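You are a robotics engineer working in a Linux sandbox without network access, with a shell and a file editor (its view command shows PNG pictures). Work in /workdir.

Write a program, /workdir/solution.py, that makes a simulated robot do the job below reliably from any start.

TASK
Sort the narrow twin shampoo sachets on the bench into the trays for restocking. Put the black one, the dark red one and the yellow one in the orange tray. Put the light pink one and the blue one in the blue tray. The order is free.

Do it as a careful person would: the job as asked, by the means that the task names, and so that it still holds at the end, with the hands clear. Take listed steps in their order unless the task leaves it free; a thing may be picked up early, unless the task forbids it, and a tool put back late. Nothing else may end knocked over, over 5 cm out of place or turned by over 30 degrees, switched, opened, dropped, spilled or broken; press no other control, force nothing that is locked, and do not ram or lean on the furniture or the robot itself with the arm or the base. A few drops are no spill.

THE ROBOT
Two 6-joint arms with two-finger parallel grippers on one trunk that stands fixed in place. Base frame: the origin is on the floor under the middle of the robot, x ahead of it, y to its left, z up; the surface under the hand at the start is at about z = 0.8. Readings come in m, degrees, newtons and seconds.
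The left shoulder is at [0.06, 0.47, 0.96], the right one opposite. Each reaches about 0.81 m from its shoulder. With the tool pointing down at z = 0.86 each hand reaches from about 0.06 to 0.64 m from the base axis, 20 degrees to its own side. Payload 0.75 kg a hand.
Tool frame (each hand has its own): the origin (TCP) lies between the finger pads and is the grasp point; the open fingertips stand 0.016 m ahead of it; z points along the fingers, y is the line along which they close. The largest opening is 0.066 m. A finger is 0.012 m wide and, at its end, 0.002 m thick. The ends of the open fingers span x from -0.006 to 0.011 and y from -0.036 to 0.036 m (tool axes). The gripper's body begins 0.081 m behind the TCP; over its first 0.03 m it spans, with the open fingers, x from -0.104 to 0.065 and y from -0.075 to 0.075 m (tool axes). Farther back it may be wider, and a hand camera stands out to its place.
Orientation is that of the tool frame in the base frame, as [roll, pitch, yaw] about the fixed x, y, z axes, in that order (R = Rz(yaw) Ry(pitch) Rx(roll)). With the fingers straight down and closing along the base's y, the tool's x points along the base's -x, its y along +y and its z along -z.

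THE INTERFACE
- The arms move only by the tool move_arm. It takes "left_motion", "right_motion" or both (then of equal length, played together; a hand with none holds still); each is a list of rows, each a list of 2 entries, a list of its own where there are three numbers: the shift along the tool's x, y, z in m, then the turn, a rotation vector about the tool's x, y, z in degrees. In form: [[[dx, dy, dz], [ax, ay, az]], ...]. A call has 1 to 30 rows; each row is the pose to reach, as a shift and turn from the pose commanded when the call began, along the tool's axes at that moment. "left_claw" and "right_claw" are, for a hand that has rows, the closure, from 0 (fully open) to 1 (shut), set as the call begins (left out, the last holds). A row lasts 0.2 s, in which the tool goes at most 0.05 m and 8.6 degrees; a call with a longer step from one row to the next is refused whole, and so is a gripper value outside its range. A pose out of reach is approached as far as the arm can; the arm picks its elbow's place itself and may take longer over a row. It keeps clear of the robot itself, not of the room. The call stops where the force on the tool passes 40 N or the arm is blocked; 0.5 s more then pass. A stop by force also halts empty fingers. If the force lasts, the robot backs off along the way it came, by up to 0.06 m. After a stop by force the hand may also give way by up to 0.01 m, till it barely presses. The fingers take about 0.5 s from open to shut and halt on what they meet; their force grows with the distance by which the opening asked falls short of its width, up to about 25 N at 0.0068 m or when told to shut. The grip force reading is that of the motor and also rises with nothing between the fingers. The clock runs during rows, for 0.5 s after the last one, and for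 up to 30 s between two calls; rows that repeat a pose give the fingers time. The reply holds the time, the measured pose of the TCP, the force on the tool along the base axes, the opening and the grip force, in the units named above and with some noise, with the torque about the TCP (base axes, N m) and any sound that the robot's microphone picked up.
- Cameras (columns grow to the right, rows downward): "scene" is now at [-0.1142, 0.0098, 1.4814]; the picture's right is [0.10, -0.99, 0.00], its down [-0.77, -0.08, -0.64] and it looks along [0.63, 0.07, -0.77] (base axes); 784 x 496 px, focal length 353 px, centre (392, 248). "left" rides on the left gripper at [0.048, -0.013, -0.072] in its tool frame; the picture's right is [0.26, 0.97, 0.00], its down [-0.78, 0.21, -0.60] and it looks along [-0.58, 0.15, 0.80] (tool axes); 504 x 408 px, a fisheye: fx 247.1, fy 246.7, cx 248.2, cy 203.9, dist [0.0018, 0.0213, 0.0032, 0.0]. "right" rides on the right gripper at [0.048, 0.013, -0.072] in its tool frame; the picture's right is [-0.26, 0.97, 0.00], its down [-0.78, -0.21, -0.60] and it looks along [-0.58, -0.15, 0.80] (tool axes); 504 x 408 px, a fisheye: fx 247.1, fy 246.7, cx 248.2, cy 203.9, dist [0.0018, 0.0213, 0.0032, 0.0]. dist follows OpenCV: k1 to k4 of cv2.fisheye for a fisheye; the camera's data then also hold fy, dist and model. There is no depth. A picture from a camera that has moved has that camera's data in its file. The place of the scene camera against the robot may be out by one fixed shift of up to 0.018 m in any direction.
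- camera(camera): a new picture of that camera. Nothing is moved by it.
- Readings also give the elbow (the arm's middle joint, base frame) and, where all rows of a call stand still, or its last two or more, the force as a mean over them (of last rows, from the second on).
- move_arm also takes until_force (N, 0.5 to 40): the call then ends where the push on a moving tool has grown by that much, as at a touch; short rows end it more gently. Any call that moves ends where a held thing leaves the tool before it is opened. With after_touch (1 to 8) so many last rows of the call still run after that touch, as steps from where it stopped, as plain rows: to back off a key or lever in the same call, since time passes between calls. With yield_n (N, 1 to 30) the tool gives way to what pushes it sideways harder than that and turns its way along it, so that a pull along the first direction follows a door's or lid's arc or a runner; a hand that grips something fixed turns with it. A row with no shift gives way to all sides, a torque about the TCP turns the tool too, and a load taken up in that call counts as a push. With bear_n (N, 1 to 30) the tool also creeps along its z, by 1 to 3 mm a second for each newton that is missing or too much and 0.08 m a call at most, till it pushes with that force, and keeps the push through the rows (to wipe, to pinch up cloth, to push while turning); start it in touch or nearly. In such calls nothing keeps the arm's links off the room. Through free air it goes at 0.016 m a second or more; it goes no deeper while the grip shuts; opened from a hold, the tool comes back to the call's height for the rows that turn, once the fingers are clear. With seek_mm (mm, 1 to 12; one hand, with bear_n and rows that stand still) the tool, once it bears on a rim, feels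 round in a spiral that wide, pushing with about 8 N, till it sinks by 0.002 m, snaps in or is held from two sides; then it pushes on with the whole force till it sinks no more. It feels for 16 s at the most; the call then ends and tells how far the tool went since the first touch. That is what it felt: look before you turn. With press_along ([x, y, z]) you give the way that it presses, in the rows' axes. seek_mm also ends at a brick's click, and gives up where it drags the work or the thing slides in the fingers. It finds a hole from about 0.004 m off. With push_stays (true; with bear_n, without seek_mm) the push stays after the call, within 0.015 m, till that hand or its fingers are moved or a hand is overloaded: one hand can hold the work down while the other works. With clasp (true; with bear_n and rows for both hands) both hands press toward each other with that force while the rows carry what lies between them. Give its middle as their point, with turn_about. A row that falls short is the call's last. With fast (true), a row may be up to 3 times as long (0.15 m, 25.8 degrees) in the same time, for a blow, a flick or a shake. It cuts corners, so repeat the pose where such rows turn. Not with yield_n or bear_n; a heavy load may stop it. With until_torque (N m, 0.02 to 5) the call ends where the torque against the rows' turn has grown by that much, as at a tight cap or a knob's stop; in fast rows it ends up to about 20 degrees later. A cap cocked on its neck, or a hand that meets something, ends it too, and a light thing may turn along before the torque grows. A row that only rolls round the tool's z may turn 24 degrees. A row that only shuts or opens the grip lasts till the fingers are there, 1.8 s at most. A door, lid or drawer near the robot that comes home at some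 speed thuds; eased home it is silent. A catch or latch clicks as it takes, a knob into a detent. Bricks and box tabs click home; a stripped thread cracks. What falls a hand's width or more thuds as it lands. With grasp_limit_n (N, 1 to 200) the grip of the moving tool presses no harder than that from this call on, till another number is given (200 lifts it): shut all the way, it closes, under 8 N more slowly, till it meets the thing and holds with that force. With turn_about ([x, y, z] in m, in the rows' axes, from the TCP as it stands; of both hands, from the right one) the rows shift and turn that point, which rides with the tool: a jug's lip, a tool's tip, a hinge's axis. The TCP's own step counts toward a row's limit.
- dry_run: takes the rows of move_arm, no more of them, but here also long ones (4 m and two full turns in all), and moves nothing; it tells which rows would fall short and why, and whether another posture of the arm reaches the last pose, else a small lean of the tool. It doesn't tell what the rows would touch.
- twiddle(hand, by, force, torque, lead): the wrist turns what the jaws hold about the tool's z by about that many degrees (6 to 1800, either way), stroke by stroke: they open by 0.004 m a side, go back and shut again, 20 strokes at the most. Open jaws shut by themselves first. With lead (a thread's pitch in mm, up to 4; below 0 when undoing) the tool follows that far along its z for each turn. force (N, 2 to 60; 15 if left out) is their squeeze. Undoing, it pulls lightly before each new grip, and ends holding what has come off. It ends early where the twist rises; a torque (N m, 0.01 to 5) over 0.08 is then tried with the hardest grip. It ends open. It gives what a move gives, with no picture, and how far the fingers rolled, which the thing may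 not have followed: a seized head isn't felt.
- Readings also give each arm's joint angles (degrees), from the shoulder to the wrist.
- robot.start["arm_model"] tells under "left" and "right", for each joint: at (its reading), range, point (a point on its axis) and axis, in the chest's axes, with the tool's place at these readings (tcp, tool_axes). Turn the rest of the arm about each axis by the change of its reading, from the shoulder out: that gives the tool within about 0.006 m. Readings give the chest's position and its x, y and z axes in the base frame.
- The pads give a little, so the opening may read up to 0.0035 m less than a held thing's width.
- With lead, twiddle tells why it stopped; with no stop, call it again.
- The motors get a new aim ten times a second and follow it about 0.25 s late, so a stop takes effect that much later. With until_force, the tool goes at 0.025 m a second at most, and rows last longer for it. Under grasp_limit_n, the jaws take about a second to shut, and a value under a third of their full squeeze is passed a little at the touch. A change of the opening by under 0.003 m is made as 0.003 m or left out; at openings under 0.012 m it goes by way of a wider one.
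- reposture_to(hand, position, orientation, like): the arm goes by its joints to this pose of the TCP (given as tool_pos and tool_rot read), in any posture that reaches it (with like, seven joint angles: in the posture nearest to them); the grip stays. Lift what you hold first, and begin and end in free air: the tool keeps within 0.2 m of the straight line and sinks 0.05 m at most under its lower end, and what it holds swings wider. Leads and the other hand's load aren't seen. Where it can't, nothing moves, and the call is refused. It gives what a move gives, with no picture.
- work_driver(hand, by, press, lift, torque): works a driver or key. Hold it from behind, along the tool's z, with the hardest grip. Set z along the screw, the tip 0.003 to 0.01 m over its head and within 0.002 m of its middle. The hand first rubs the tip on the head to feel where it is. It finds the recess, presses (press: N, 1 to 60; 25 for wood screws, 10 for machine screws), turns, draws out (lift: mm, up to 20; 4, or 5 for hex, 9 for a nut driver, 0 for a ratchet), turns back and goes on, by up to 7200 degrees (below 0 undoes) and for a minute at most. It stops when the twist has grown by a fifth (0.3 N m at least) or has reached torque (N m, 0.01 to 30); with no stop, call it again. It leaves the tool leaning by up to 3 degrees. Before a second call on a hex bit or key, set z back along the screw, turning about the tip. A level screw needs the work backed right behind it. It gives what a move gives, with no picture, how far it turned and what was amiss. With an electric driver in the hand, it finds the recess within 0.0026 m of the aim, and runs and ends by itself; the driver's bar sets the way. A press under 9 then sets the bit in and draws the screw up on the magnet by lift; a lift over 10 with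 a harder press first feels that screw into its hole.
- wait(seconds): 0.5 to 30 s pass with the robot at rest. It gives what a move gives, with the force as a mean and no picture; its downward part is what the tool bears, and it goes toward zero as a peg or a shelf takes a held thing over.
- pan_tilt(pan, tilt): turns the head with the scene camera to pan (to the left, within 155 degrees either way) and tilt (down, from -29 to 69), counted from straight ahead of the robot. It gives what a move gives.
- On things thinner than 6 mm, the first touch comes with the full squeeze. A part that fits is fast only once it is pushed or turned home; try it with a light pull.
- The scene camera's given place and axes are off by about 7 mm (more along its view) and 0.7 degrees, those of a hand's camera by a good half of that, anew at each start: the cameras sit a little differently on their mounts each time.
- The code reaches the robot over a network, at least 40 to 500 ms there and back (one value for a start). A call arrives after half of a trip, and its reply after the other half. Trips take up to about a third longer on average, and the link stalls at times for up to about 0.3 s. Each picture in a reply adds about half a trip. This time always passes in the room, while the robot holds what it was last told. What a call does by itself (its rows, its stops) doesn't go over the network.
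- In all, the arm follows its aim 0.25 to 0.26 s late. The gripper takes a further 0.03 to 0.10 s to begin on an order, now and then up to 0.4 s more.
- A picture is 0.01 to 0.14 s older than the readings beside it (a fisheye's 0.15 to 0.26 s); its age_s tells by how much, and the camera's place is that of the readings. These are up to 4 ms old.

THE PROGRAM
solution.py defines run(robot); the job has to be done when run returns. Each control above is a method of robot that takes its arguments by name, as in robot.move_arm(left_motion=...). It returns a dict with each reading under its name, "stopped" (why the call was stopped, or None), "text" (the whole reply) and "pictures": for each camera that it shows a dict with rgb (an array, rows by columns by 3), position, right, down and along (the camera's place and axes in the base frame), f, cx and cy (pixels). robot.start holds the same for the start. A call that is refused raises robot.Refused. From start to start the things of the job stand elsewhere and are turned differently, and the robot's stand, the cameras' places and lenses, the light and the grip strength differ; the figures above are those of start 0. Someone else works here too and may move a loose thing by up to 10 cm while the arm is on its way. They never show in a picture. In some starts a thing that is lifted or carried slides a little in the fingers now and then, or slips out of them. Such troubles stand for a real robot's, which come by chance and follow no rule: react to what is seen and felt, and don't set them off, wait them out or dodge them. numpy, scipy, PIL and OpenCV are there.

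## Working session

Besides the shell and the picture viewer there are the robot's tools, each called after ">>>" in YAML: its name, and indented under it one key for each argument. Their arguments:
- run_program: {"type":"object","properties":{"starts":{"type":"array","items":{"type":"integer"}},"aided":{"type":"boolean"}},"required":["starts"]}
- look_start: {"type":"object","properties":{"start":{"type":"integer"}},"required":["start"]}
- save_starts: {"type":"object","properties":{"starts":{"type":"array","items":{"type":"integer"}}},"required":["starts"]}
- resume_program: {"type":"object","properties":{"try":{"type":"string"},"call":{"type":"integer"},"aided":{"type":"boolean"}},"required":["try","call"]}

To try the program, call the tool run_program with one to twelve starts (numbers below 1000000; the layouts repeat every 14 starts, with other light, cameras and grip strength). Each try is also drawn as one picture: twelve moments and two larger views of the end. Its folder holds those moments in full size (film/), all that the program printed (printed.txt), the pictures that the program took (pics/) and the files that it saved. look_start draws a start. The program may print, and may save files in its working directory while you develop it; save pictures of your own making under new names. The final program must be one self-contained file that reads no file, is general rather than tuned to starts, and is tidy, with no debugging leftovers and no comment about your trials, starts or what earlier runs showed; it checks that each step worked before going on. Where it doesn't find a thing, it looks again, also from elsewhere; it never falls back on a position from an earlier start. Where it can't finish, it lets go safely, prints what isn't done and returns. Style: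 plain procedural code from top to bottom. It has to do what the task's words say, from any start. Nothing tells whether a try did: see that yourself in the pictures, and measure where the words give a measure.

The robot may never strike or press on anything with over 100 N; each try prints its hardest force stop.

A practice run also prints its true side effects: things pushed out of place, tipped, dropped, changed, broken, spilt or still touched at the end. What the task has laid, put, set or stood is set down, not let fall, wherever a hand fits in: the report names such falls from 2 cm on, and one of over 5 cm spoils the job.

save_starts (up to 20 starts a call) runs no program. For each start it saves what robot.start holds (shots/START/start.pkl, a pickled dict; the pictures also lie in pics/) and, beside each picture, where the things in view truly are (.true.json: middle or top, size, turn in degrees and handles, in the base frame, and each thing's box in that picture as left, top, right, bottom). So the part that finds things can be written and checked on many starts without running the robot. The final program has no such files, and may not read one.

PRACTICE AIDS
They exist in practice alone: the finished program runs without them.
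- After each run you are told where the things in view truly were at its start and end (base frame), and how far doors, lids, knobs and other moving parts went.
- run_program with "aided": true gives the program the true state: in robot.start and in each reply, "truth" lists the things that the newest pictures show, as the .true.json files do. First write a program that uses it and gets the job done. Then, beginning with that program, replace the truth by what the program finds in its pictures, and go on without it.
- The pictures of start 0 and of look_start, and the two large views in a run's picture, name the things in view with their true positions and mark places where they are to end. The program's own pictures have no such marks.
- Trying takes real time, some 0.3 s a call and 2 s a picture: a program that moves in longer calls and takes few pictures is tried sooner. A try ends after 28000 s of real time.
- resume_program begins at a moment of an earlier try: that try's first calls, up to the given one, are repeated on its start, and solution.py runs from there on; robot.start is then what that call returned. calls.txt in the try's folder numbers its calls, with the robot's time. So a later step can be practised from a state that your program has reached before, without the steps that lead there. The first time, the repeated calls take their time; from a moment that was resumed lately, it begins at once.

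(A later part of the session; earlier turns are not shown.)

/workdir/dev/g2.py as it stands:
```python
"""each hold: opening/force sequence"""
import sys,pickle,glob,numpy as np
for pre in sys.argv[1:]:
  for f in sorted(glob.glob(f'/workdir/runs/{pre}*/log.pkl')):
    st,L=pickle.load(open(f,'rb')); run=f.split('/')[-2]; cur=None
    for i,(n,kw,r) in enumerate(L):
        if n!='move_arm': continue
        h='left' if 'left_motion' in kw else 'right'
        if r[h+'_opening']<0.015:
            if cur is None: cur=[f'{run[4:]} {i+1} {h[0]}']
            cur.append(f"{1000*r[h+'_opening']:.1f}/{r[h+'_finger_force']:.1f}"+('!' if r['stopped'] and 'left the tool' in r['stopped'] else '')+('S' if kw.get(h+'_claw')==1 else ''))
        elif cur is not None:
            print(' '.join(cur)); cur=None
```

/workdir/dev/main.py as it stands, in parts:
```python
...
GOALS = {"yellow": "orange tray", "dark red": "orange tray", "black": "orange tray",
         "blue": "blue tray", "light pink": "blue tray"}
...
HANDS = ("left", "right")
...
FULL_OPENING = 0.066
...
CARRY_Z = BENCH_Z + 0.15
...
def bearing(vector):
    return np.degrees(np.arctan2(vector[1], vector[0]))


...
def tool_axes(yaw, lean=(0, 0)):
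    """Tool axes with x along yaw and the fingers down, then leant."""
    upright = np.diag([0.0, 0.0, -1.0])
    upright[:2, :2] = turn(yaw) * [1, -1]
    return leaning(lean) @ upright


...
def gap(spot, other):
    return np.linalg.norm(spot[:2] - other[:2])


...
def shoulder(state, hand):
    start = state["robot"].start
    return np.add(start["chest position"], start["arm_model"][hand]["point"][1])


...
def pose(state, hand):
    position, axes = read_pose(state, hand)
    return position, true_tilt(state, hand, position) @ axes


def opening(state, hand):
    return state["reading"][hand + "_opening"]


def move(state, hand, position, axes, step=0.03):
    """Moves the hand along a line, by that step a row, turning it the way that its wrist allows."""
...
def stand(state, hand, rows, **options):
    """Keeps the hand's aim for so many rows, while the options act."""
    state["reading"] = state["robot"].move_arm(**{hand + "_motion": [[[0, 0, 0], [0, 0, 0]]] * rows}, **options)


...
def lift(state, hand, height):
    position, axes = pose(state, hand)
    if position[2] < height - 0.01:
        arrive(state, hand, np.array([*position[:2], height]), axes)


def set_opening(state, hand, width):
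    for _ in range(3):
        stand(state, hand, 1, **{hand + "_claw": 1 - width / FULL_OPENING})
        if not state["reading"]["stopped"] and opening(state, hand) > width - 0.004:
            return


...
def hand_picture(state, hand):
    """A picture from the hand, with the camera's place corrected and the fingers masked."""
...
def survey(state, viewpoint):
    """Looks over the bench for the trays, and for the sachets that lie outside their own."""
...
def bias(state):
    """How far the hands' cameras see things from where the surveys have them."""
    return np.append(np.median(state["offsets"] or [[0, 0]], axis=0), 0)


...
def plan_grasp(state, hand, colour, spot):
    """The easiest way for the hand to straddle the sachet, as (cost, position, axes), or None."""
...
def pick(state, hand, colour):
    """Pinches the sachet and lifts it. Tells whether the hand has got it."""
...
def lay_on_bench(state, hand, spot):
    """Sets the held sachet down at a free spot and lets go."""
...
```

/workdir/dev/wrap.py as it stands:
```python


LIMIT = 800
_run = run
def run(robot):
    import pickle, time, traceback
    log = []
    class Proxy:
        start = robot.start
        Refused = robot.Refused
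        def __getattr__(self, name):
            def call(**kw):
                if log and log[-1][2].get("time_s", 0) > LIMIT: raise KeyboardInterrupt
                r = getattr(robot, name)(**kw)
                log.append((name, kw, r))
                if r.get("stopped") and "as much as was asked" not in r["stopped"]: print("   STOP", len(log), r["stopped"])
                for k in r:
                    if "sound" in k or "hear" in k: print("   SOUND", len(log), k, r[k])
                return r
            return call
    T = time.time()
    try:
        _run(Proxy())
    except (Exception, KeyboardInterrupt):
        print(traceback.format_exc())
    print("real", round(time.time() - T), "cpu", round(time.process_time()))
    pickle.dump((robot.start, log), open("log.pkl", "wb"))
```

```bash
cd /workdir; ls runs/005_start0 runs/010_start13; grep -n "limit" runs/005_start0/solution.py | head -20; cut -c1-200 runs/005_start0/printed.txt | head -60; cd dev; python g2.py 002 005 007 008 | cut -c1-200
```

```text
runs/005_start0:
calls.txt
film
film.png
log.pkl
pics
printed.txt
solution.py

runs/010_start13:
calls.txt
film
film.png
log.pkl
pics
printed.txt
solution.py
234:        **{hand + "_motion": rows, hand + "_claw": 1 - width / FULL_OPENING}, grasp_limit_n=GRIP_FORCE)
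survey {'orange tray': [0.618, 0.167, 100.215], 'yellow': [0.549, 0.463, 66.82], 'dark red': [0.321, 0.367, 17.874], 'black': [0.168, -0.581, 89.671], 'blue': [0.28, -0.05, 5.125], 'light pink': [0.26
dark red (np.float64(9.660382619463778), 'left', None) 7.7
  dark red: at the touch z 0.8263, off 0.0019 -0.0017, tilt [-1.8  4.3]
  grip 0.0008 0.1
  tray [ 0.5987  0.1801 96.3788]
  release 4.1 [0.5978 0.188  0.827 ] [0.0013 0.0011 0.0042] (np.float64(-83.62117588686306), array([ 5.14426292, -2.69865807]))
  tray after [ 0.59663913  0.18674761 97.11523973]
survey {'orange tray': [0.618, 0.167, 100.187], 'yellow': [0.549, 0.464, 67.195], 'dark red': [0.324, 0.367, 17.732], 'black': [0.166, -0.581, 90.031], 'blue': [0.28, -0.05, 5.156], 'light pink': [0.2
dark red (np.float64(8.119936849193389), 'left', None) 56.4
  dark red: at the touch z 0.8274, off 0.0006 -0.0018, tilt [1.  6.8]
  grip 0.0 0.0
  dark red: at the touch z 0.8425, off 0.0015 0.0006, tilt [1.  6.8]
  dark red: at the touch z 0.8275, off 0.0008 -0.0004, tilt [1.  6.8]
  grip 0.0008 0.1
  tray [ 0.6112  0.1789 94.3659]
  release 5.8 [0.6186 0.1875 0.8348] [-0.0061  0.0033  0.031 ] (np.float64(-85.63411739015483), array([10.08937495, -5.10568995]))
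  tray after [ 0.60451871  0.18905726 98.08049375]
survey {'orange tray': [0.618, 0.167, 100.146], 'yellow': [0.549, 0.464, 67.459], 'dark red': [0.324, 0.367, 17.538], 'black': [0.167, -0.582, 89.896], 'blue': [0.28, -0.05, 5.092], 'light pink': [0.2
dark red (np.float64(8.628881659324458), 'left', None) 129.4
  dark red: at the touch z 0.8323, off -0.0011 -0.0013, tilt [1.6 7. ]
  dark red: at the touch z 0.8406, off 0.0014 0.0009, tilt [1.6 7. ]
  dark red: at the touch z 0.8405, off 0.0017 0.0000, tilt [1.6 7. ]
survey {'orange tray': [0.618, 0.167, 100.375], 'yellow': [0.549, 0.463, 66.938], 'dark red': [0.324, 0.367, 17.514], 'black': [0.167, -0.581, 89.974], 'blue': [0.28, -0.05, 5.195], 'light pink': [0.2
dark red (np.float64(9.102168087303948), 'left', None) 169.7
  dark red: at the touch z 0.8324, off -0.0021 0.0002, tilt [1.1 6.3]
  dark red: at the touch z 0.8404, off 0.0013 0.0015, tilt [1.1 6.3]
  dark red: at the touch z 0.8282, off 0.0022 -0.0020, tilt [1.1 6.3]
survey {'orange tray': [0.618, 0.167, 100.229], 'yellow': [0.549, 0.464, 67.108], 'dark red': [0.324, 0.367, 17.466], 'black': [0.167, -0.581, 89.995], 'blue': [0.28, -0.05, 5.187], 'light pink': [0.2
dark red (np.float64(9.162020831207096), 'left', None) 215.0
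  dark red: at the touch z 0.8314, off -0.0009 -0.0012, tilt [1.3 6.7]
  dark red: at the touch z 0.8418, off 0.0055 -0.0027, tilt [1.3 6.7]
  dark red: at the touch z 0.8307, off 0.0007 -0.0009, tilt [1.3 6.7]
survey {'orange tray': [0.619, 0.167, 99.273], 'yellow': [0.549, 0.463, 66.966], 'dark red': [0.324, 0.367, 17.642], 'black': [0.167, -0.581, 89.996], 'blue': [0.28, -0.05, 5.142], 'light pink': [0.26
dark red (np.float64(9.255141329087927), 'left', None) 259.6
  dark red: at the touch z 0.8257, off -0.0008 -0.0009, tilt [1.5 6.7]
  grip 0.0001 0.1
  dark red: at the touch z 0.8428, off 0.0006 0.0002, tilt [1.5 6.7]
  dark red: at the touch z 0.8349, off 0.0007 0.0004, tilt [1.5 6.7]
survey {'orange tray': [0.618, 0.167, 99.881], 'yellow': [0.549, 0.464, 66.941], 'dark red': [0.324, 0.367, 17.617], 'black': [0.166, -0.581, 90.004], 'blue': [0.28, -0.05, 5.196], 'light pink': [0.26
dark red (np.float64(9.19850177621396), 'left', None) 309.2
  dark red: at the touch z 0.8260, off -0.0010 -0.0012, tilt [1.5 6.9]
  grip 0.0 0.1
  dark red: at the touch z 0.8418, off 0.0010 0.0006, tilt [1.5 6.9]
  dark red: at the touch z 0.8396, off 0.0023 -0.0008, tilt [1.5 6.9]
survey {'orange tray': [0.618, 0.167, 100.122], 'yellow': [0.549, 0.464, 67.109], 'dark red': [0.324, 0.367, 17.768], 'black': [0.167, -0.581, 90.008], 'blue': [0.28, -0.05, 5.121], 'light pink': [0.2
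dark red (np.float64(9.196501733200922), 'left', None) 358.7
  dark red: at the touch z 0.8273, off 0.0015 -0.0008, tilt [0.9 6.4]
  grip 0.0 0.1
  dark red: at the touch z 0.8399, off 0.0016 0.0004, tilt [0.9 6.4]
  dark red: at the touch z 0.8390, off 0.0008 0.0007, tilt [0.9 6.4]
survey {'orange tray': [0.618, 0.167, 100.285], 'yellow': [0.549, 0.464, 67.301], 'dark red': [0.324, 0.367, 17.622], 'black': [0.168, -0.581, 89.839], 'blue': [0.28, -0.05, 5.126], 'light pink': [0.2
dark red (np.float64(9.099384358743448), 'left', None) 407.4
  dark red: at the touch z 0.8259, off 0.0022 -0.0018, tilt [1.  6.5]
  grip 0.0 0.0
  dark red: at the touch z 0.8418, off -0.0004 0.0002, tilt [1.  6.5]
  dark red: at the touch z 0.8426, off 0.0012 -0.0002, tilt [1.  6.5]
survey {'orange tray': [0.618, 0.167, 100.119], 'yellow': [0.549, 0.464, 67.013], 'dark red': [0.324, 0.367, 17.626], 'black': [0.168, -0.581, 89.972], 'blue': [0.28, -0.05, 5.087], 'light pink': [0.2
dark red (np.float64(9.028600797667988), 'left', None) 457.0
  dark red: at the touch z 0.8275, off 0.0034 -0.0011, tilt [1.  6.2]
  grip 0.0 17.8Traceback (most recent call last):
  File "/workdir/dev/g2.py", line 5, in <module>
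    st,L=pickle.load(open(f,'rb')); run=f.split('/')[-2]; cur=None
    ^^^^
ValueError: too many values to unpack (expected 2)
```

```bash
cd /workdir; sed -n '/^GAP/,$p' runs/011_start19/solution.py; grep -n "limit" runs/00[34]*/solution.py | head; cut -c1-200 runs/004_start3/printed.txt | head -40
```

```text
GAP = [0.006]
def pinch(state, hand):
    ease = np.clip(state["reading"][hand + "_wrist_force"][2] / 2000, 0.003, 0.007)
    for rise in (ease, 0.003, 0.003):
        position, axes = pose(state, hand)
        move(state, hand, position + [0, 0, rise], axes)
        stand(state, hand, 1, **{hand + "_claw": 1 - GAP[0] / FULL_OPENING}, grasp_limit_n=GRIP_FORCE)
        print("    pinch", GAP[0], opening(state, hand), state["reading"][hand + "_finger_force"])
        if opening(state, hand) < GAP[0] + 0.004:
            break
    return True

def holds(state, hand):
    return True

def sach(r): return [t for t in r.get('truth',[]) if t['name'].startswith('sham')]
def shape(t):
    if 'corners' not in t: return 'fresh'
    c=np.array(t['corners']); s=np.sort(np.linalg.norm(c-np.roll(c,1,0),axis=1))*1000
    return f"{s[0]:.0f}/{s[1]:.0f}x{s[2]:.0f}/{s[3]:.0f} top {1000*(t['top_z']-0.8):.0f} z {1000*(t['centre'][2]-0.8):.0f}"
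def true_spot(t):
    if 'corners' not in t: return np.array([*t['centre'][:2], t['yaw'] + 90])
    c = np.array(t['corners'])[:, :2]; c = c - c.mean(0)
    return np.array([*t['centre'][:2], bearing(np.linalg.svd(c)[2][0])])

def run(robot):
    state = {"robot": robot, "reading": robot.start, "wood": {}, "mount": {hand: [] for hand in HANDS},
             "tilt": {hand: np.zeros(2) for hand in HANDS}, "bias": {hand: np.zeros(3) for hand in HANDS},
             "trays": {}, "sachets": {}, "looks": {}, "handled": set(), "done": []}
    for hand in HANDS:
        hand_picture(state, hand)
    survey(state, 0)
    order = ["blue", "dark red", "light pink", "black", "yellow"]
    truth = lambda colour: sach(state["reading"])[order.index(colour)]
    for colour in order:
        survey(state, 0)
        state["handled"].add(colour)
        state["looks"][colour] = [colour, "back"]
        for g in GAPS:
            GAP[0] = g
            if len(sach(state["reading"])) < 5: print("hidden"); break
            spot = state["sachets"][colour] = true_spot(truth(colour))
            if g == GAPS[0]:
                plans = {h: plan_grasp(state, h, colour, spot) for h in HANDS}
                hand = min(HANDS, key=lambda h: plans[h][0] if plans[h] else 1e9); home = spot
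            origin = pick(state, hand, colour)
            if origin is None:
                print("RES", colour, g, "no pick"); continue
            out = f"RES {colour} {g} lifted F {state['reading'][hand + '_finger_force']} op {opening(state, hand)} {shape(truth(colour))}"
            position, axes = pose(state, hand)
            yaw, lean = yaw_and_lean(axes)
            side = np.sign(shoulder(state, hand)[1])
            move(state, hand, [0.45, 0.2 * side, 0.97], tool_axes(180, [20, -10 * side]))
            out += f" | away F {state['reading'][hand + '_finger_force']} {shape(truth(colour))}"
            hand_picture(state, hand)
            lay_on_bench(state, hand, home)
            lift(state, hand, CARRY_Z - 0.03)
            print(out + f" | after {shape(truth(colour))} off {1000 * gap(true_spot(truth(colour)), home):.0f}")
GAPS = (0.010, 0.007, 0.005, 0.003)


LIMIT = 1500
_run = run
def run(robot):
    import pickle, time, traceback
    log = []
    class Proxy:
        start = robot.start
        Refused = robot.Refused
        def __getattr__(self, name):
            def call(**kw):
                if log and log[-1][2].get("time_s", 0) > LIMIT: raise KeyboardInterrupt
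                r = getattr(robot, name)(**kw)
                log.append((name, kw, r))
                if r.get("stopped") and "as much as was asked" not in r["stopped"]: print("   STOP", len(log), r["stopped"])
                for k in r:
                    if "sound" in k or "hear" in k: print("   SOUND", len(log), k, r[k])
                return r
            return call
    T = time.time()
    try:
        _run(Proxy())
    except (Exception, KeyboardInterrupt):
        print(traceback.format_exc())
    print("real", round(time.time() - T), "cpu", round(time.process_time()))
    pickle.dump((robot.start, log), open("log.pkl", "wb"))
go left [0.22 0.47 1.13] err [ 3.1 -0.7 -1.8] rot [-0.5  0.2 -0.1] F [10.3, -0.8, 7.2] open 0.066 0.0 stop  t 2.4
[-0.1, 45.0] []
[0.1742, 0.0588, 1.2005] [93.0, -43.0, 177.9] [70.9, -1.2, 0.0, 101.4, 111.8, 20.6, 19.1] 7.2
[0.1732, 0.058, 1.1993] [93.5, 46.3, -177.5] [71.0, -1.4, 0.0, 101.7, 111.4, 20.4, -69.9] 10.3
```

```bash
cd /workdir/dev; cat > x1.py <<'E'


LIM = [3]
def pinch(state, hand):
    ease = np.clip(state["reading"][hand + "_wrist_force"][2] / 2000, 0.003, 0.007)
    for rise in (ease, 0.003, 0.003):
        position, axes = pose(state, hand)
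        move(state, hand, position + [0, 0, rise], axes)
        set_opening(state, hand, 0.006)
        if opening(state, hand) < 0.011:
            break
    print("    pre", opening(state, hand), state["reading"][hand + "_finger_force"])
    stand(state, hand, 3, **{hand + "_claw": 1}, grasp_limit_n=LIM[0])
    print("    pinch", LIM[0], opening(state, hand), state["reading"][hand + "_finger_force"])
    return True

def holds(state, hand):
    return True

def sach(r): return [t for t in r.get('truth',[]) if t['name'].startswith('sham')]
def shape(t):
    if 'corners' not in t: return 'fresh'
    c=np.array(t['corners']); s=np.sort(np.linalg.norm(c-np.roll(c,1,0),axis=1))*1000
    return f"{s[0]:.0f}/{s[1]:.0f}x{s[2]:.0f}/{s[3]:.0f} top {1000*(t['top_z']-0.8):.0f} z {1000*(t['centre'][2]-0.8):.0f}"
def true_spot(t):
    if 'corners' not in t: return np.array([*t['centre'][:2], t['yaw'] + 90])
    c = np.array(t['corners'])[:, :2]; c = c - c.mean(0)
    return np.array([*t['centre'][:2], bearing(np.linalg.svd(c)[2][0])])

def run(robot):
    state = {"robot": robot, "reading": robot.start, "wood": {},
             "tilt": {hand: np.zeros(2) for hand in HANDS}, "mount": {hand: [] for hand in HANDS}, "offsets": [],
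             "trays": {}, "sachets": {}, "looks": {}, "tries": dict.fromkeys(GOALS, 0), "handled": set(), "done": {}, "first hand": {}}
    for hand in HANDS:
        hand_picture(state, hand)
    survey(state, 0)
    order = ["blue", "dark red", "light pink", "black", "yellow"]
    truth = lambda colour: sach(state["reading"])[order.index(colour)]
    for colour in ["black", "dark red", "blue", "light pink", "yellow"]:
        survey(state, 0)
        state["handled"].add(colour)
        state["looks"][colour] = [colour, "back"]
        for g in LIMS:
            LIM[0] = g
            if len(sach(state["reading"])) < 5: print("hidden"); break
            spot = true_spot(truth(colour))
            state["sachets"][colour] = spot - bias(state)
            if g == LIMS[0]:
                plans = {h: plan_grasp(state, h, colour, spot) for h in HANDS}
                hand = min(HANDS, key=lambda h: plans[h][0] if plans[h] else 1e9); home = spot
            if not pick(state, hand, colour):
                print("RES", colour, g, "no pick"); continue
            out = f"RES {colour} {g} lifted {opening(state, hand)}/{state['reading'][hand + '_finger_force']} {shape(truth(colour))}"
            side = np.sign(shoulder(state, hand)[1])
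            move(state, hand, [0.45, 0.2 * side, 0.97], tool_axes(180, [20, -10 * side]))
            out += f" | away {opening(state, hand)}/{state['reading'][hand + '_finger_force']} {shape(truth(colour))}"
            hand_picture(state, hand)
            lay_on_bench(state, hand, home)
            stand(state, hand, 1, grasp_limit_n=200)
            lift(state, hand, CARRY_Z - 0.03)
            print(out + f" | after {shape(truth(colour))} off {1000 * gap(true_spot(truth(colour)), home):.0f}")
LIMS = (2, 4, 7)
E
cat main.py x1.py wrap.py | sed 's/^LIMIT = 800/LIMIT = 1500/' > ../solution.py
```

```text
(no output)
```

>>> run_program:
  starts: [19,24]
  aided: true

```text
start 19: the program ran to its end; ended at 699 s after 441 calls; force stops 0; side effects: none; picture: runs/018_start19/film.png
truly, at the start (base frame, m): shampoo twin sachet middle [0.26, -0.115, 0.808], turned -52.0 degrees; softener tray middle [0.585, -0.083, 0.83], turned 21.0 degrees; shampoo twin sachet middle [0.392, 0.137, 0.809], turned -172.0 degrees; orange powder tray middle [0.625, 0.149, 0.83], turned -150.0 degrees; shampoo twin sachet middle [0.258, -0.268, 0.808], turned 81.0 degrees; shampoo twin sachet middle [0.302, 0.076, 0.809], turned -169.0 degrees; shampoo twin sachet middle [0.349, 0.341, 0.808], turned -64.0 degrees; kitchen scale tare button middle [0.514, -0.39, 0.819], slid to -0.0 (shut 0.0, open 0.002); kitchen scale middle [0.6, -0.335, 0.809], turned -90.0 degrees
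truly, at the end (base frame, m): shampoo twin sachet middle [0.249, -0.112, 0.804]; softener tray middle [0.585, -0.083, 0.83], turned 21.0 degrees; shampoo twin sachet middle [0.4, 0.132, 0.806]; orange powder tray middle [0.625, 0.149, 0.83], turned -150.0 degrees; shampoo twin sachet middle [0.258, -0.299, 0.804]; shampoo twin sachet middle [0.306, 0.075, 0.805]; shampoo twin sachet middle [0.351, 0.337, 0.806]; left bench drawer middle [0.407, 0.263, 0.664], slid to 0.0 (shut 0.0, open 0.33); kitchen scale tare button middle [0.514, -0.39, 0.819], slid to -0.0 (shut 0.0, open 0.002)
truly, parts that move: kitchen scale tare button slides from 0 (shut) to 2 (open) mm: -0 at the start, -0 to -0 on the way, -0 at the end; middle bench drawer slides from 0 (shut) to 330 (open) mm: -0 at the start, -0 to -0 on the way, -0 at the end; left bench drawer slides from 0 (shut) to 330 (open) mm: 0 at the start, 0 to 0 on the way, 0 at the end
 top 156 z 140 | away 0.0019/13.0 21/34x129/131 top 190 z 168 | after 48/48x132/132 top 12 z 4 off 11
survey 0 {'orange tray': [0.652, 0.153, 29.811], 'blue tray': [0.609, -0.086, 20.778], 'yellow': [0.362, 0.349, 26.844], 'light pink': [0.262, -0.274, 171.074], 'dark red': [0.418, 0.139, 134.144], 'black': [0.318, 0.078, 127.224], 'blue': [0.258, -0.115, 41.97]} {}
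    tilt [ 0.5 -0.2 -2.3  0.1  0.2  0.1] 0.94
  light pink: at the touch z 0.8159, off 0.0004 0.0047, tilt [-0.1  0.2]
    pre 0.0064 1.8
    pinch 2 0.0064 1.2
RES light pink 2 lifted 0.0064/1.4 38/48x118/127 top 148 z 135 | away 0.0064/0.8 37/49x121/126 top 182 z 169 | after 47/48x132/132 top 10 z 4 off 10
    tilt [-0.   0.5  0.7  0.1  0.1 -0.1] 0.96
  light pink: at the touch z 0.8159, off -0.0002 0.0062, tilt [0.3 0.5]
    pre 0.0064 1.3
    pinch 4 0.0019 14.4
RES light pink 4 lifted 0.0019/13.8 34/49x123/128 top 139 z 126 | away 0.0016/13.3 33/48x117/128 top 179 z 163 | after 46/48x132/132 top 10 z 4 off 22
    tilt [ 0.1 -0.2 -0.6  0.2  0.2 -0. ] 0.92
  light pink: at the touch z 0.8160, off -0.0006 0.0033, tilt [0.3 0.3]
    pre 0.0064 0.9
    pinch 7 0.0019 14.7
RES light pink 7 lifted 0.0019/15.0 31/50x127/127 top 141 z 130 | away 0.0019/14.3 31/49x122/131 top 204 z 173 | after 47/49x131/132 top 10 z 4 off 31
survey 0 {'orange tray': [0.653, 0.153, 29.924], 'blue tray': [0.609, -0.086, 20.702], 'yellow': [0.362, 0.349, 26.768], 'dark red': [0.418, 0.139, 134.328], 'black': [0.318, 0.078, 127.215], 'blue': [0.258, -0.115, 41.901], 'light pink': [0.266, -0.305, 170.917]} {}
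    tilt [-0.6 -0.2  0.7  0.3 -0.2  0.3] 0.97
  yellow: at the touch z 0.8167, off 0.0051 -0.0050, tilt [-1.2  1.1]
    pre 0.0051 0.0
    pinch 2 0.0019 14.4
RES yellow 2 lifted 0.0019/14.9 23/42x107/126 top 150 z 135 | away 0.0019/14.6 26/45x89/122 top 180 z 163 | after 46/47x132/132 top 15 z 6 off 14
    tilt [ 0.   0.3 -0.4  0.2 -0.1  0.3] 0.97
  yellow: at the touch z 0.8170, off 0.0058 -0.0037, tilt [-1.3  1.4]
    pre 0.0058 2.3
    pinch 4 0.0058 2.8
RES yellow 4 lifted 0.0019/3.1 27/34x127/131 top 150 z 138 | away 0.0019/3.5 29/31x127/132 top 204 z 168 | after 47/47x132/133 top 15 z 6 off 2
    tilt [-0.  -0.4  2.   0.4 -0.2  0.3] 0.96
  yellow: at the touch z 0.8167, off 0.0046 -0.0067, tilt [-1.1  1. ]
    pre 0.0064 2.6
    pinch 7 0.0019 14.9
RES yellow 7 lifted 0.0019/14.7 27/33x125/130 top 161 z 138 | away 0.0019/14.3 40/43x110/128 top 190 z 171 | after 48/48x132/132 top 15 z 6 off 4
real 1578 cpu 47

start 24: the program ran to its end; ended at 621 s after 433 calls; force stops 0; side effects: none; picture: runs/018_start24/film.png
truly, at the start (base frame, m): shampoo twin sachet middle [0.333, 0.027, 0.808], turned -168.0 degrees; softener tray middle [0.588, -0.067, 0.83], turned -14.0 degrees; shampoo twin sachet middle [0.325, 0.34, 0.809], turned -49.0 degrees; orange powder tray middle [0.639, 0.179, 0.83], turned -116.0 degrees; shampoo twin sachet middle [0.385, -0.279, 0.808], turned 19.0 degrees; shampoo twin sachet middle [0.429, 0.16, 0.809], turned -157.0 degrees; shampoo twin sachet middle [0.486, 0.443, 0.808], turned 55.0 degrees; kitchen scale tare button middle [0.514, -0.34, 0.819], slid to -0.0 (shut 0.0, open 0.002)
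truly, at the end (base frame, m): shampoo twin sachet middle [0.332, 0.027, 0.806]; softener tray middle [0.588, -0.067, 0.83], turned -14.0 degrees; shampoo twin sachet middle [0.325, 0.346, 0.806]; orange powder tray middle [0.639, 0.179, 0.83], turned -116.0 degrees; shampoo twin sachet middle [0.392, -0.263, 0.805]; shampoo twin sachet middle [0.439, 0.154, 0.805]; shampoo twin sachet middle [0.486, 0.44, 0.806]
truly, parts that move: kitchen scale tare button slides from 0 (shut) to 2 (open) mm: -0 at the start, -0 to -0 on the way, -0 at the end; right bench drawer slides from 0 (shut) to 330 (open) mm: 0 at the start, 0 to 0 on the way, 0 at the end
/8.9 28/43x123/127 top 153 z 139 | away 0.0012/9.2 27/28x122/131 top 191 z 160 | after 47/47x132/133 top 13 z 6 off 1
survey 0 {'orange tray': [0.649, 0.196, 244.637], 'blue tray': [0.602, -0.053, 166.492], 'yellow': [0.486, 0.459, 147.913], 'light pink': [0.396, -0.266, 110.356], 'dark red': [0.325, 0.358, 55.499], 'black': [0.445, 0.169, 137.682], 'blue': [0.338, 0.037, 96.569]} {}
    tilt [ 1.7  0.4  1.5 -0.1 -0.   0. ] 0.93
  light pink: at the touch z 0.8168, off 0.0020 -0.0001, tilt [ 1.7 -0.6]
    pre 0.0065 2.1
    pinch 2 0.0065 1.7
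RES light pink 2 lifted 0.0065/2.3 41/46x126/129 top 149 z 138 | away 0.0065/2.2 38/43x125/129 top 210 z 178 | after 48/48x132/133 top 10 z 5 off 8
    tilt [ 0.5  0.9 -0.5 -0.   0.1 -0.1] 0.95
  light pink: at the touch z 0.8170, off 0.0044 -0.0055, tilt [2.5 0. ]
    pre 0.0056 1.1
    pinch 4 0.0022 5.4
RES light pink 4 lifted 0.0019/4.4 14/41x123/133 top 155 z 139 | away 0.0019/4.8 16/43x117/130 top 192 z 176 | after 41/41x132/133 top 11 z 5 off 9
    tilt [-0.2 -0.1 -0.2  0.   0.  -0. ] 0.95
  light pink: at the touch z 0.8168, off 0.0032 -0.0048, tilt [2.3 0.1]
    pre 0.0059 1.4
    pinch 7 0.0022 7.2
RES light pink 7 lifted 0.0019/6.7 42/48x120/125 top 149 z 137 | away 0.0019/6.8 41/47x108/123 top 205 z 175 | after 47/49x132/132 top 10 z 5 off 17
survey 0 {'orange tray': [0.649, 0.196, 244.64], 'blue tray': [0.602, -0.053, 166.437], 'yellow': [0.486, 0.459, 147.693], 'dark red': [0.325, 0.358, 55.481], 'black': [0.445, 0.169, 137.522], 'blue': [0.338, 0.037, 96.585], 'light pink': [0.405, -0.251, 105.384]} {}
    tilt [-0.3 -0.2  0.8  0.1 -0.1  0.3] 0.98
  yellow: at the touch z 0.8168, off 0.0065 0.0028, tilt [0.1 2.2]
    pre 0.0062 1.9
    pinch 2 0.0062 1.6
RES yellow 2 lifted 0.0019/2.3 21/28x127/132 top 153 z 136 | away 0.0019/2.5 27/28x119/130 top 184 z 160 | after 47/48x132/133 top 14 z 5 off 2
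    tilt [ 0.1 -0.   0.8  0.3 -0.2  0.5] 0.98
  yellow: at the touch z 0.8162, off 0.0035 0.0018, tilt [0.3 2.2]
    pre 0.0059 1.1
    pinch 4 0.0019 12.5
RES yellow 4 lifted 0.0019/12.7 18/29x128/131 top 154 z 142 | away 0.0019/13.4 28/34x100/130 top 202 z 171 | after 47/47x132/132 top 15 z 6 off 16
    tilt [-0.   0.   4.2  0.3 -0.   0.2] 0.98
  yellow: at the touch z 0.8163, off 0.0046 0.0014, tilt [0.2 2.2]
    pre 0.0022 9.2
    pinch 7 0.0022 7.8
RES yellow 7 lifted 0.0022/5.5 27/31x121/132 top 156 z 143 | away 0.0022/5.6 28/29x109/130 top 191 z 166 | after 47/47x132/132 top 15 z 6 off 3
real 1443 cpu 47
```

```bash
cd /workdir; for r in 018_start19 018_start24; do grep -h "RES\|pinch\|pre \|STOP" runs/$r/printed.txt | cut -c1-190 | awk '/pre /{p=$2"/"$3;next} /pinch/{q=$3"/"$4;next} /STOP/{s=s"!";next} {print "pre",p,"->",q,s,$0; s=""}' | sed 's/RES //'; echo; done
```

```text
pre 0.0064/1.1 -> 0.0019/14.5  black 2 lifted 0.0019/14.1 34/44x128/131 top 161 z 141 | away 0.0019/14.4 6/43x117/130 top 185 z 164 | after 43/43x142/142 top 12 z 5 off 4
pre 0.0064/1.5 -> 0.0019/14.8  black 4 lifted 0.0019/14.8 37/42x117/130 top 151 z 137 | away 0.0019/14.9 38/43x116/124 top 176 z 159 | after 43/43x142/142 top 12 z 5 off 6
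pre 0.0064/2.2 -> 0.0019/14.6  black 7 lifted 0.0019/14.4 38/41x112/141 top 157 z 140 | away 0.0019/14.5 4/25x128/135 top 212 z 166 | after 42/43x142/142 top 12 z 5 off 4
pre 0.0061/0.1 -> 0.0019/16.1  dark red 2 lifted 0.0022/3.1 27/27x141/142 top 160 z 146 | away 0.0022/2.3 7/28x143/147 top 207 z 170 | after 47/48x143/143 top 11 z 5 off 9
pre 0.0061/2.1 -> 0.0019/15.0  dark red 4 lifted 0.0019/14.8 28/30x117/137 top 168 z 144 | away 0.0019/14.0 6/27x129/138 top 183 z 164 | after 41/47x143/143 top 11 z 5 off 8
pre 0.0061/3.3 -> 0.0019/16.1  dark red 7 lifted 0.0019/16.3 10/32x126/134 top 160 z 141 | away 0.0019/16.1 11/20x131/138 top 194 z 162 | after 34/41x142/142 top 15 z 6 off 9
pre 0.0058/2.3 -> 0.0058/1.9  blue 2 lifted 0.0019/3.0 27/33x129/130 top 162 z 146 | away 0.0019/2.6 27/34x128/130 top 213 z 184 | after 48/48x133/133 top 11 z 4 off 10
pre 0.0064/0.1 -> 0.0019/14.7  blue 4 lifted 0.0019/14.6 34/37x123/123 top 157 z 143 | away 0.0019/14.0 22/31x104/126 top 188 z 166 | after 47/48x132/133 top 12 z 5 off 3
pre 0.0064/1.9 -> 0.0019/13.7  blue 7 lifted 0.0019/14.2 26/32x126/129 top 156 z 140 | away 0.0019/13.0 21/34x129/131 top 190 z 168 | after 48/48x132/132 top 12 z 4 off 11
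pre 0.0064/1.8 -> 0.0064/1.2  light pink 2 lifted 0.0064/1.4 38/48x118/127 top 148 z 135 | away 0.0064/0.8 37/49x121/126 top 182 z 169 | after 47/48x132/132 top 10 z 4 off 10
pre 0.0064/1.3 -> 0.0019/14.4  light pink 4 lifted 0.0019/13.8 34/49x123/128 top 139 z 126 | away 0.0016/13.3 33/48x117/128 top 179 z 163 | after 46/48x132/132 top 10 z 4 off 22
pre 0.0064/0.9 -> 0.0019/14.7  light pink 7 lifted 0.0019/15.0 31/50x127/127 top 141 z 130 | away 0.0019/14.3 31/49x122/131 top 204 z 173 | after 47/49x131/132 top 10 z 4 off 31
pre 0.0051/0.0 -> 0.0019/14.4  yellow 2 lifted 0.0019/14.9 23/42x107/126 top 150 z 135 | away 0.0019/14.6 26/45x89/122 top 180 z 163 | after 46/47x132/132 top 15 z 6 off 14
pre 0.0058/2.3 -> 0.0058/2.8  yellow 4 lifted 0.0019/3.1 27/34x127/131 top 150 z 138 | away 0.0019/3.5 29/31x127/132 top 204 z 168 | after 47/47x132/133 top 15 z 6 off 2
pre 0.0064/2.6 -> 0.0019/14.9  yellow 7 lifted 0.0019/14.7 27/33x125/130 top 161 z 138 | away 0.0019/14.3 40/43x110/128 top 190 z 171 | after 48/48x132/132 top 15 z 6 off 4

pre 0.0031/4.4 -> 0.0019/12.1  black 2 lifted 0.0019/11.3 41/42x122/123 top 154 z 141 | away 0.0019/11.7 40/41x116/126 top 178 z 162 | after 43/43x142/142 top 14 z 5 off 10
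pre 0.0059/2.0 -> 0.0028/4.9  black 4 lifted 0.0025/4.4 43/43x123/143 top 157 z 138 | away 0.0025/3.9 42/43x129/142 top 201 z 170 | after 42/43x141/142 top 14 z 5 off 20
pre 0.0022/6.5 -> 0.0019/6.8  black 7 lifted 0.0019/5.9 42/43x115/129 top 148 z 136 | away 0.0019/6.5 41/41x115/123 top 181 z 163 | after 42/43x142/142 top 14 z 5 off 12
pre 0.0062/1.5 -> 0.0019/11.4  dark red 2 lifted 0.0015/11.4 27/37x129/140 top 156 z 139 | away 0.0015/11.2 26/27x136/140 top 219 z 181 | after 48/48x143/143 top 13 z 5 off 5
pre 0.0062/1.6 -> 0.0019/10.8  dark red 4 lifted 0.0019/11.8 28/40x128/140 top 156 z 138 | away 0.0019/11.1 20/31x129/140 top 188 z 170 | after 47/48x142/143 top 13 z 5 off 21
pre 0.0062/0.6 -> 0.0019/12.0  dark red 7 lifted 0.0019/11.9 30/41x127/140 top 148 z 133 | away 0.0019/12.1 25/30x130/141 top 195 z 167 | after 47/47x143/143 top 14 z 6 off 6
pre 0.0056/0.1 -> 0.0019/2.5  blue 2 lifted 0.0019/2.6 34/41x122/131 top 163 z 147 | away 0.0019/2.9 24/27x125/130 top 200 z 173 | after 47/48x133/133 top 12 z 5 off 5
pre 0.0065/1.6 -> 0.0019/11.3  blue 4 lifted 0.0019/11.0 30/33x122/129 top 152 z 137 | away 0.0019/10.9 14/22x118/123 top 182 z 160 | after 47/48x131/131 top 13 z 6 off 6
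pre 0.0065/0.6 -> 0.0012/9.3  blue 7 lifted 0.0012/8.9 28/43x123/127 top 153 z 139 | away 0.0012/9.2 27/28x122/131 top 191 z 160 | after 47/47x132/133 top 13 z 6 off 1
pre 0.0065/2.1 -> 0.0065/1.7  light pink 2 lifted 0.0065/2.3 41/46x126/129 top 149 z 138 | away 0.0065/2.2 38/43x125/129 top 210 z 178 | after 48/48x132/133 top 10 z 5 off 8
pre 0.0056/1.1 -> 0.0022/5.4  light pink 4 lifted 0.0019/4.4 14/41x123/133 top 155 z 139 | away 0.0019/4.8 16/43x117/130 top 192 z 176 | after 41/41x132/133 top 11 z 5 off 9
pre 0.0059/1.4 -> 0.0022/7.2  light pink 7 lifted 0.0019/6.7 42/48x120/125 top 149 z 137 | away 0.0019/6.8 41/47x108/123 top 205 z 175 | after 47/49x132/132 top 10 z 5 off 17
pre 0.0062/1.9 -> 0.0062/1.6  yellow 2 lifted 0.0019/2.3 21/28x127/132 top 153 z 136 | away 0.0019/2.5 27/28x119/130 top 184 z 160 | after 47/48x132/133 top 14 z 5 off 2
pre 0.0059/1.1 -> 0.0019/12.5  yellow 4 lifted 0.0019/12.7 18/29x128/131 top 154 z 142 | away 0.0019/13.4 28/34x100/130 top 202 z 171 | after 47/47x132/132 top 15 z 6 off 16
pre 0.0022/9.2 -> 0.0022/7.8  yellow 7 lifted 0.0022/5.5 27/31x121/132 top 156 z 143 | away 0.0022/5.6 28/29x109/130 top 191 z 166 | after 47/47x132/132 top 15 z 6 off 3
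```

```bash
cd /workdir/dev; python g2.py 018 | cut -c1-150 | head -40
python - <<'E'
s=open('x1.py').read()
a=s.index('LIM = [3]'); b=s.index('def holds')
s=s[:a]+'''LIM = [3]
def pinch(state, hand):
    ease = np.clip(state["reading"][hand + "_wrist_force"][2] / 2000, 0.003, 0.007)
    out = []
    note = lambda: out.append(f"{1000 * opening(state, hand):.1f}/{state['reading'][hand + '_finger_force']}")
    if LIM[0] == "early":
        stand(state, hand, 1, grasp_limit_n=3)
    for rise in (ease, 0.003, 0.003):
        position, axes = pose(state, hand)
        move(state, hand, position + [0, 0, rise], axes)
        set_opening(state, hand, 0.008 if LIM[0] == "wide" else 0.006)
        if opening(state, hand) < 0.013:
            break
    note()
    stand(state, hand, 1, **{hand + "_claw": 1 if LIM[0] != "short" else 1 - 0.001 / FULL_OPENING}, grasp_limit_n=3)
    note()
    stand(state, hand, 2)
    note()
    for options in ({"grasp_limit_n": 3.2}, {"grasp_limit_n": 2.8, hand + "_claw": 1}, {hand + "_claw": 1 - 0.001 / FULL_OPENING}):
        if state["reading"][hand + "_finger_force"] > 6:
            stand(state, hand, 3, **options)
            note()
    print("    pinch", LIM[0], " ".join(out))
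    return True

'''+s[b:]
s=s.replace('LIMS = (2, 4, 7)','LIMS = ("plain", "early", "short")')
s=s.replace('''            out += f" | away''','''            state["reading"] = robot.wait(seconds=10)
            stand(state, hand, 1)
            out += f" | away''')
open('x2.py','w').write(s)
E
cat main.py x2.py wrap.py | sed 's/^LIMIT = 800/LIMIT = 1500/' > ../solution.py
```

```text
start19 22 l 1.9/10.4 6.4/1.1 1.9/14.5S 1.9/14.5 1.9/14.1 1.9/14.4 1.9/14.5 1.9/14.5 1.9/14.6 1.9/14.3
start19 50 l 6.4/1.5 1.9/14.8S 1.9/14.4 1.9/14.8 1.9/14.9 1.9/14.7 1.9/14.8 1.9/14.6 1.9/14.8
start19 77 l 6.4/2.2 1.9/14.6S 1.9/14.6 1.9/14.4 1.9/14.5 1.9/14.2 1.9/14.3 1.9/14.6 1.9/14.1
start19 107 l 6.1/0.1 1.9/16.1S 1.9/16.9 2.2/3.1 2.2/2.3 2.2/1.9 2.2/2.5 2.2/2.4 2.2/2.3
start19 135 l 6.1/2.1 1.9/15.0S 1.9/15.2 1.9/14.8 1.9/14.0 1.9/15.0 1.9/15.0 1.9/15.0 1.9/14.7
start19 161 l 6.1/3.3 1.9/16.1S 1.9/15.9 1.9/16.3 1.9/16.1 1.9/16.2 1.9/16.4 1.9/16.6 1.9/16.4
start19 192 r 5.8/2.3 5.8/1.9S 1.9/2.8 1.9/3.0 1.9/2.6 1.9/3.6 1.9/3.3 1.9/2.9
start19 219 r 6.4/0.1 1.9/14.7S 1.9/14.2 1.9/14.6 1.9/14.0 1.9/14.6 1.9/14.6 1.9/14.7
start19 246 r 6.4/1.9 1.9/13.7S 1.9/14.1 1.9/14.2 1.9/13.0 1.9/14.6 1.9/13.8 1.9/14.0
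start19 277 r 6.4/1.8 6.4/1.2S 6.4/1.3 6.4/1.4 6.4/0.8 6.4/1.6 6.4/1.2 6.4/1.7 6.4/1.0 6.4/0.8
start19 307 r 1.9/9.6 6.4/1.3 1.9/14.4S 1.9/13.8 1.6/13.3 1.6/13.6 1.6/13.2 1.6/13.6 1.6/12.8
start19 335 r 6.4/0.9 1.9/14.7S 1.9/15.0 1.9/14.3 1.6/14.2 1.6/15.0 1.6/15.2 1.6/15.0 1.6/14.2 1.6/14.8
start19 367 l 5.1/0.0 1.9/14.4S 1.9/14.5 1.9/14.9 1.9/14.6 1.9/14.4 1.9/14.5 1.9/13.8 1.6/14.2 1.6/13.5
start19 396 l 5.8/2.3 5.8/2.8S 5.8/2.7 1.9/3.1 1.9/3.5 1.9/3.1 1.9/3.3 1.9/2.5 1.9/3.4 1.9/3.2
start19 426 l 6.4/2.6 1.9/14.9S 1.9/15.0 1.9/14.7 1.9/14.3 1.9/14.2 1.9/15.2 1.9/14.4 1.9/14.7 1.9/14.9 1.9/14.0
start24 22 l 3.1/4.4 1.9/12.1S 1.9/11.8 1.9/11.3 1.9/11.7 1.9/11.4 1.9/12.5 1.9/11.6 1.9/11.8
start24 48 l 5.9/2.0 2.8/4.9S 2.5/4.7 2.5/4.4 2.5/3.9 2.2/3.9 2.2/3.7 2.2/3.9 2.5/4.4
start24 75 l 2.2/6.5 1.9/6.8S 1.9/6.5 1.9/5.9 1.9/6.5 1.9/6.7 1.9/7.1 1.9/6.5 1.9/6.3
start24 107 l 6.2/1.5 1.9/11.4S 1.5/11.4 1.5/11.2 1.5/11.5 1.5/10.9 1.5/10.9 1.5/10.9 1.2/10.2
start24 136 l 6.2/1.6 1.9/10.8S 1.9/11.9 1.9/11.8 1.9/11.1 1.9/11.4 1.9/11.3 1.9/11.5 1.9/11.9 1.9/11.5
start24 165 l 6.2/0.6 1.9/12.0S 1.9/11.9 1.9/12.1 1.9/11.7 1.9/11.8 1.9/11.9 1.9/12.0 1.9/12.3
start24 195 l 5.6/0.1 1.9/2.5S 1.9/2.5 1.9/2.6 1.9/2.9 1.9/2.6 1.9/2.7 1.9/2.7 1.9/3.0
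start24 221 l 6.5/1.6 1.9/11.3S 1.9/10.9 1.9/11.0 1.9/10.9 1.9/11.3 1.9/11.2 1.9/11.0 1.9/11.8
start24 247 l 6.5/0.6 1.2/9.3S 1.2/9.5 1.2/8.9 1.2/9.2 1.5/10.0 1.5/10.7 1.5/10.9 1.5/10.3
start24 277 r 6.5/2.1 6.5/1.7S 6.5/1.8 6.5/2.3 6.5/2.2 6.5/2.1 6.5/1.9 6.5/1.3 6.5/1.9 6.5/2.2
start24 306 r 5.6/1.1 2.2/5.4S 1.9/3.8 1.9/4.4 1.9/4.8 1.9/4.1 1.9/4.7 1.9/4.9 1.9/4.2 1.9/4.3
start24 337 r 5.9/1.4 2.2/7.2S 1.9/6.9 1.9/6.7 1.9/6.8 1.9/6.6 1.9/6.9 1.9/6.5 1.9/6.9
start24 367 l 6.2/1.9 6.2/1.6S 1.9/2.0 1.9/2.3 1.9/2.5 1.9/2.7 1.9/2.6 1.9/2.8
start24 394 l 5.9/1.1 1.9/12.5S 1.9/13.0 1.9/12.7 1.9/13.4 1.9/13.0 1.9/13.1 1.9/13.0
start24 421 l 2.2/9.2 2.2/7.8S 2.2/6.2 2.2/5.5 2.2/5.6 2.2/5.4 2.2/5.9 2.2/5.7
```

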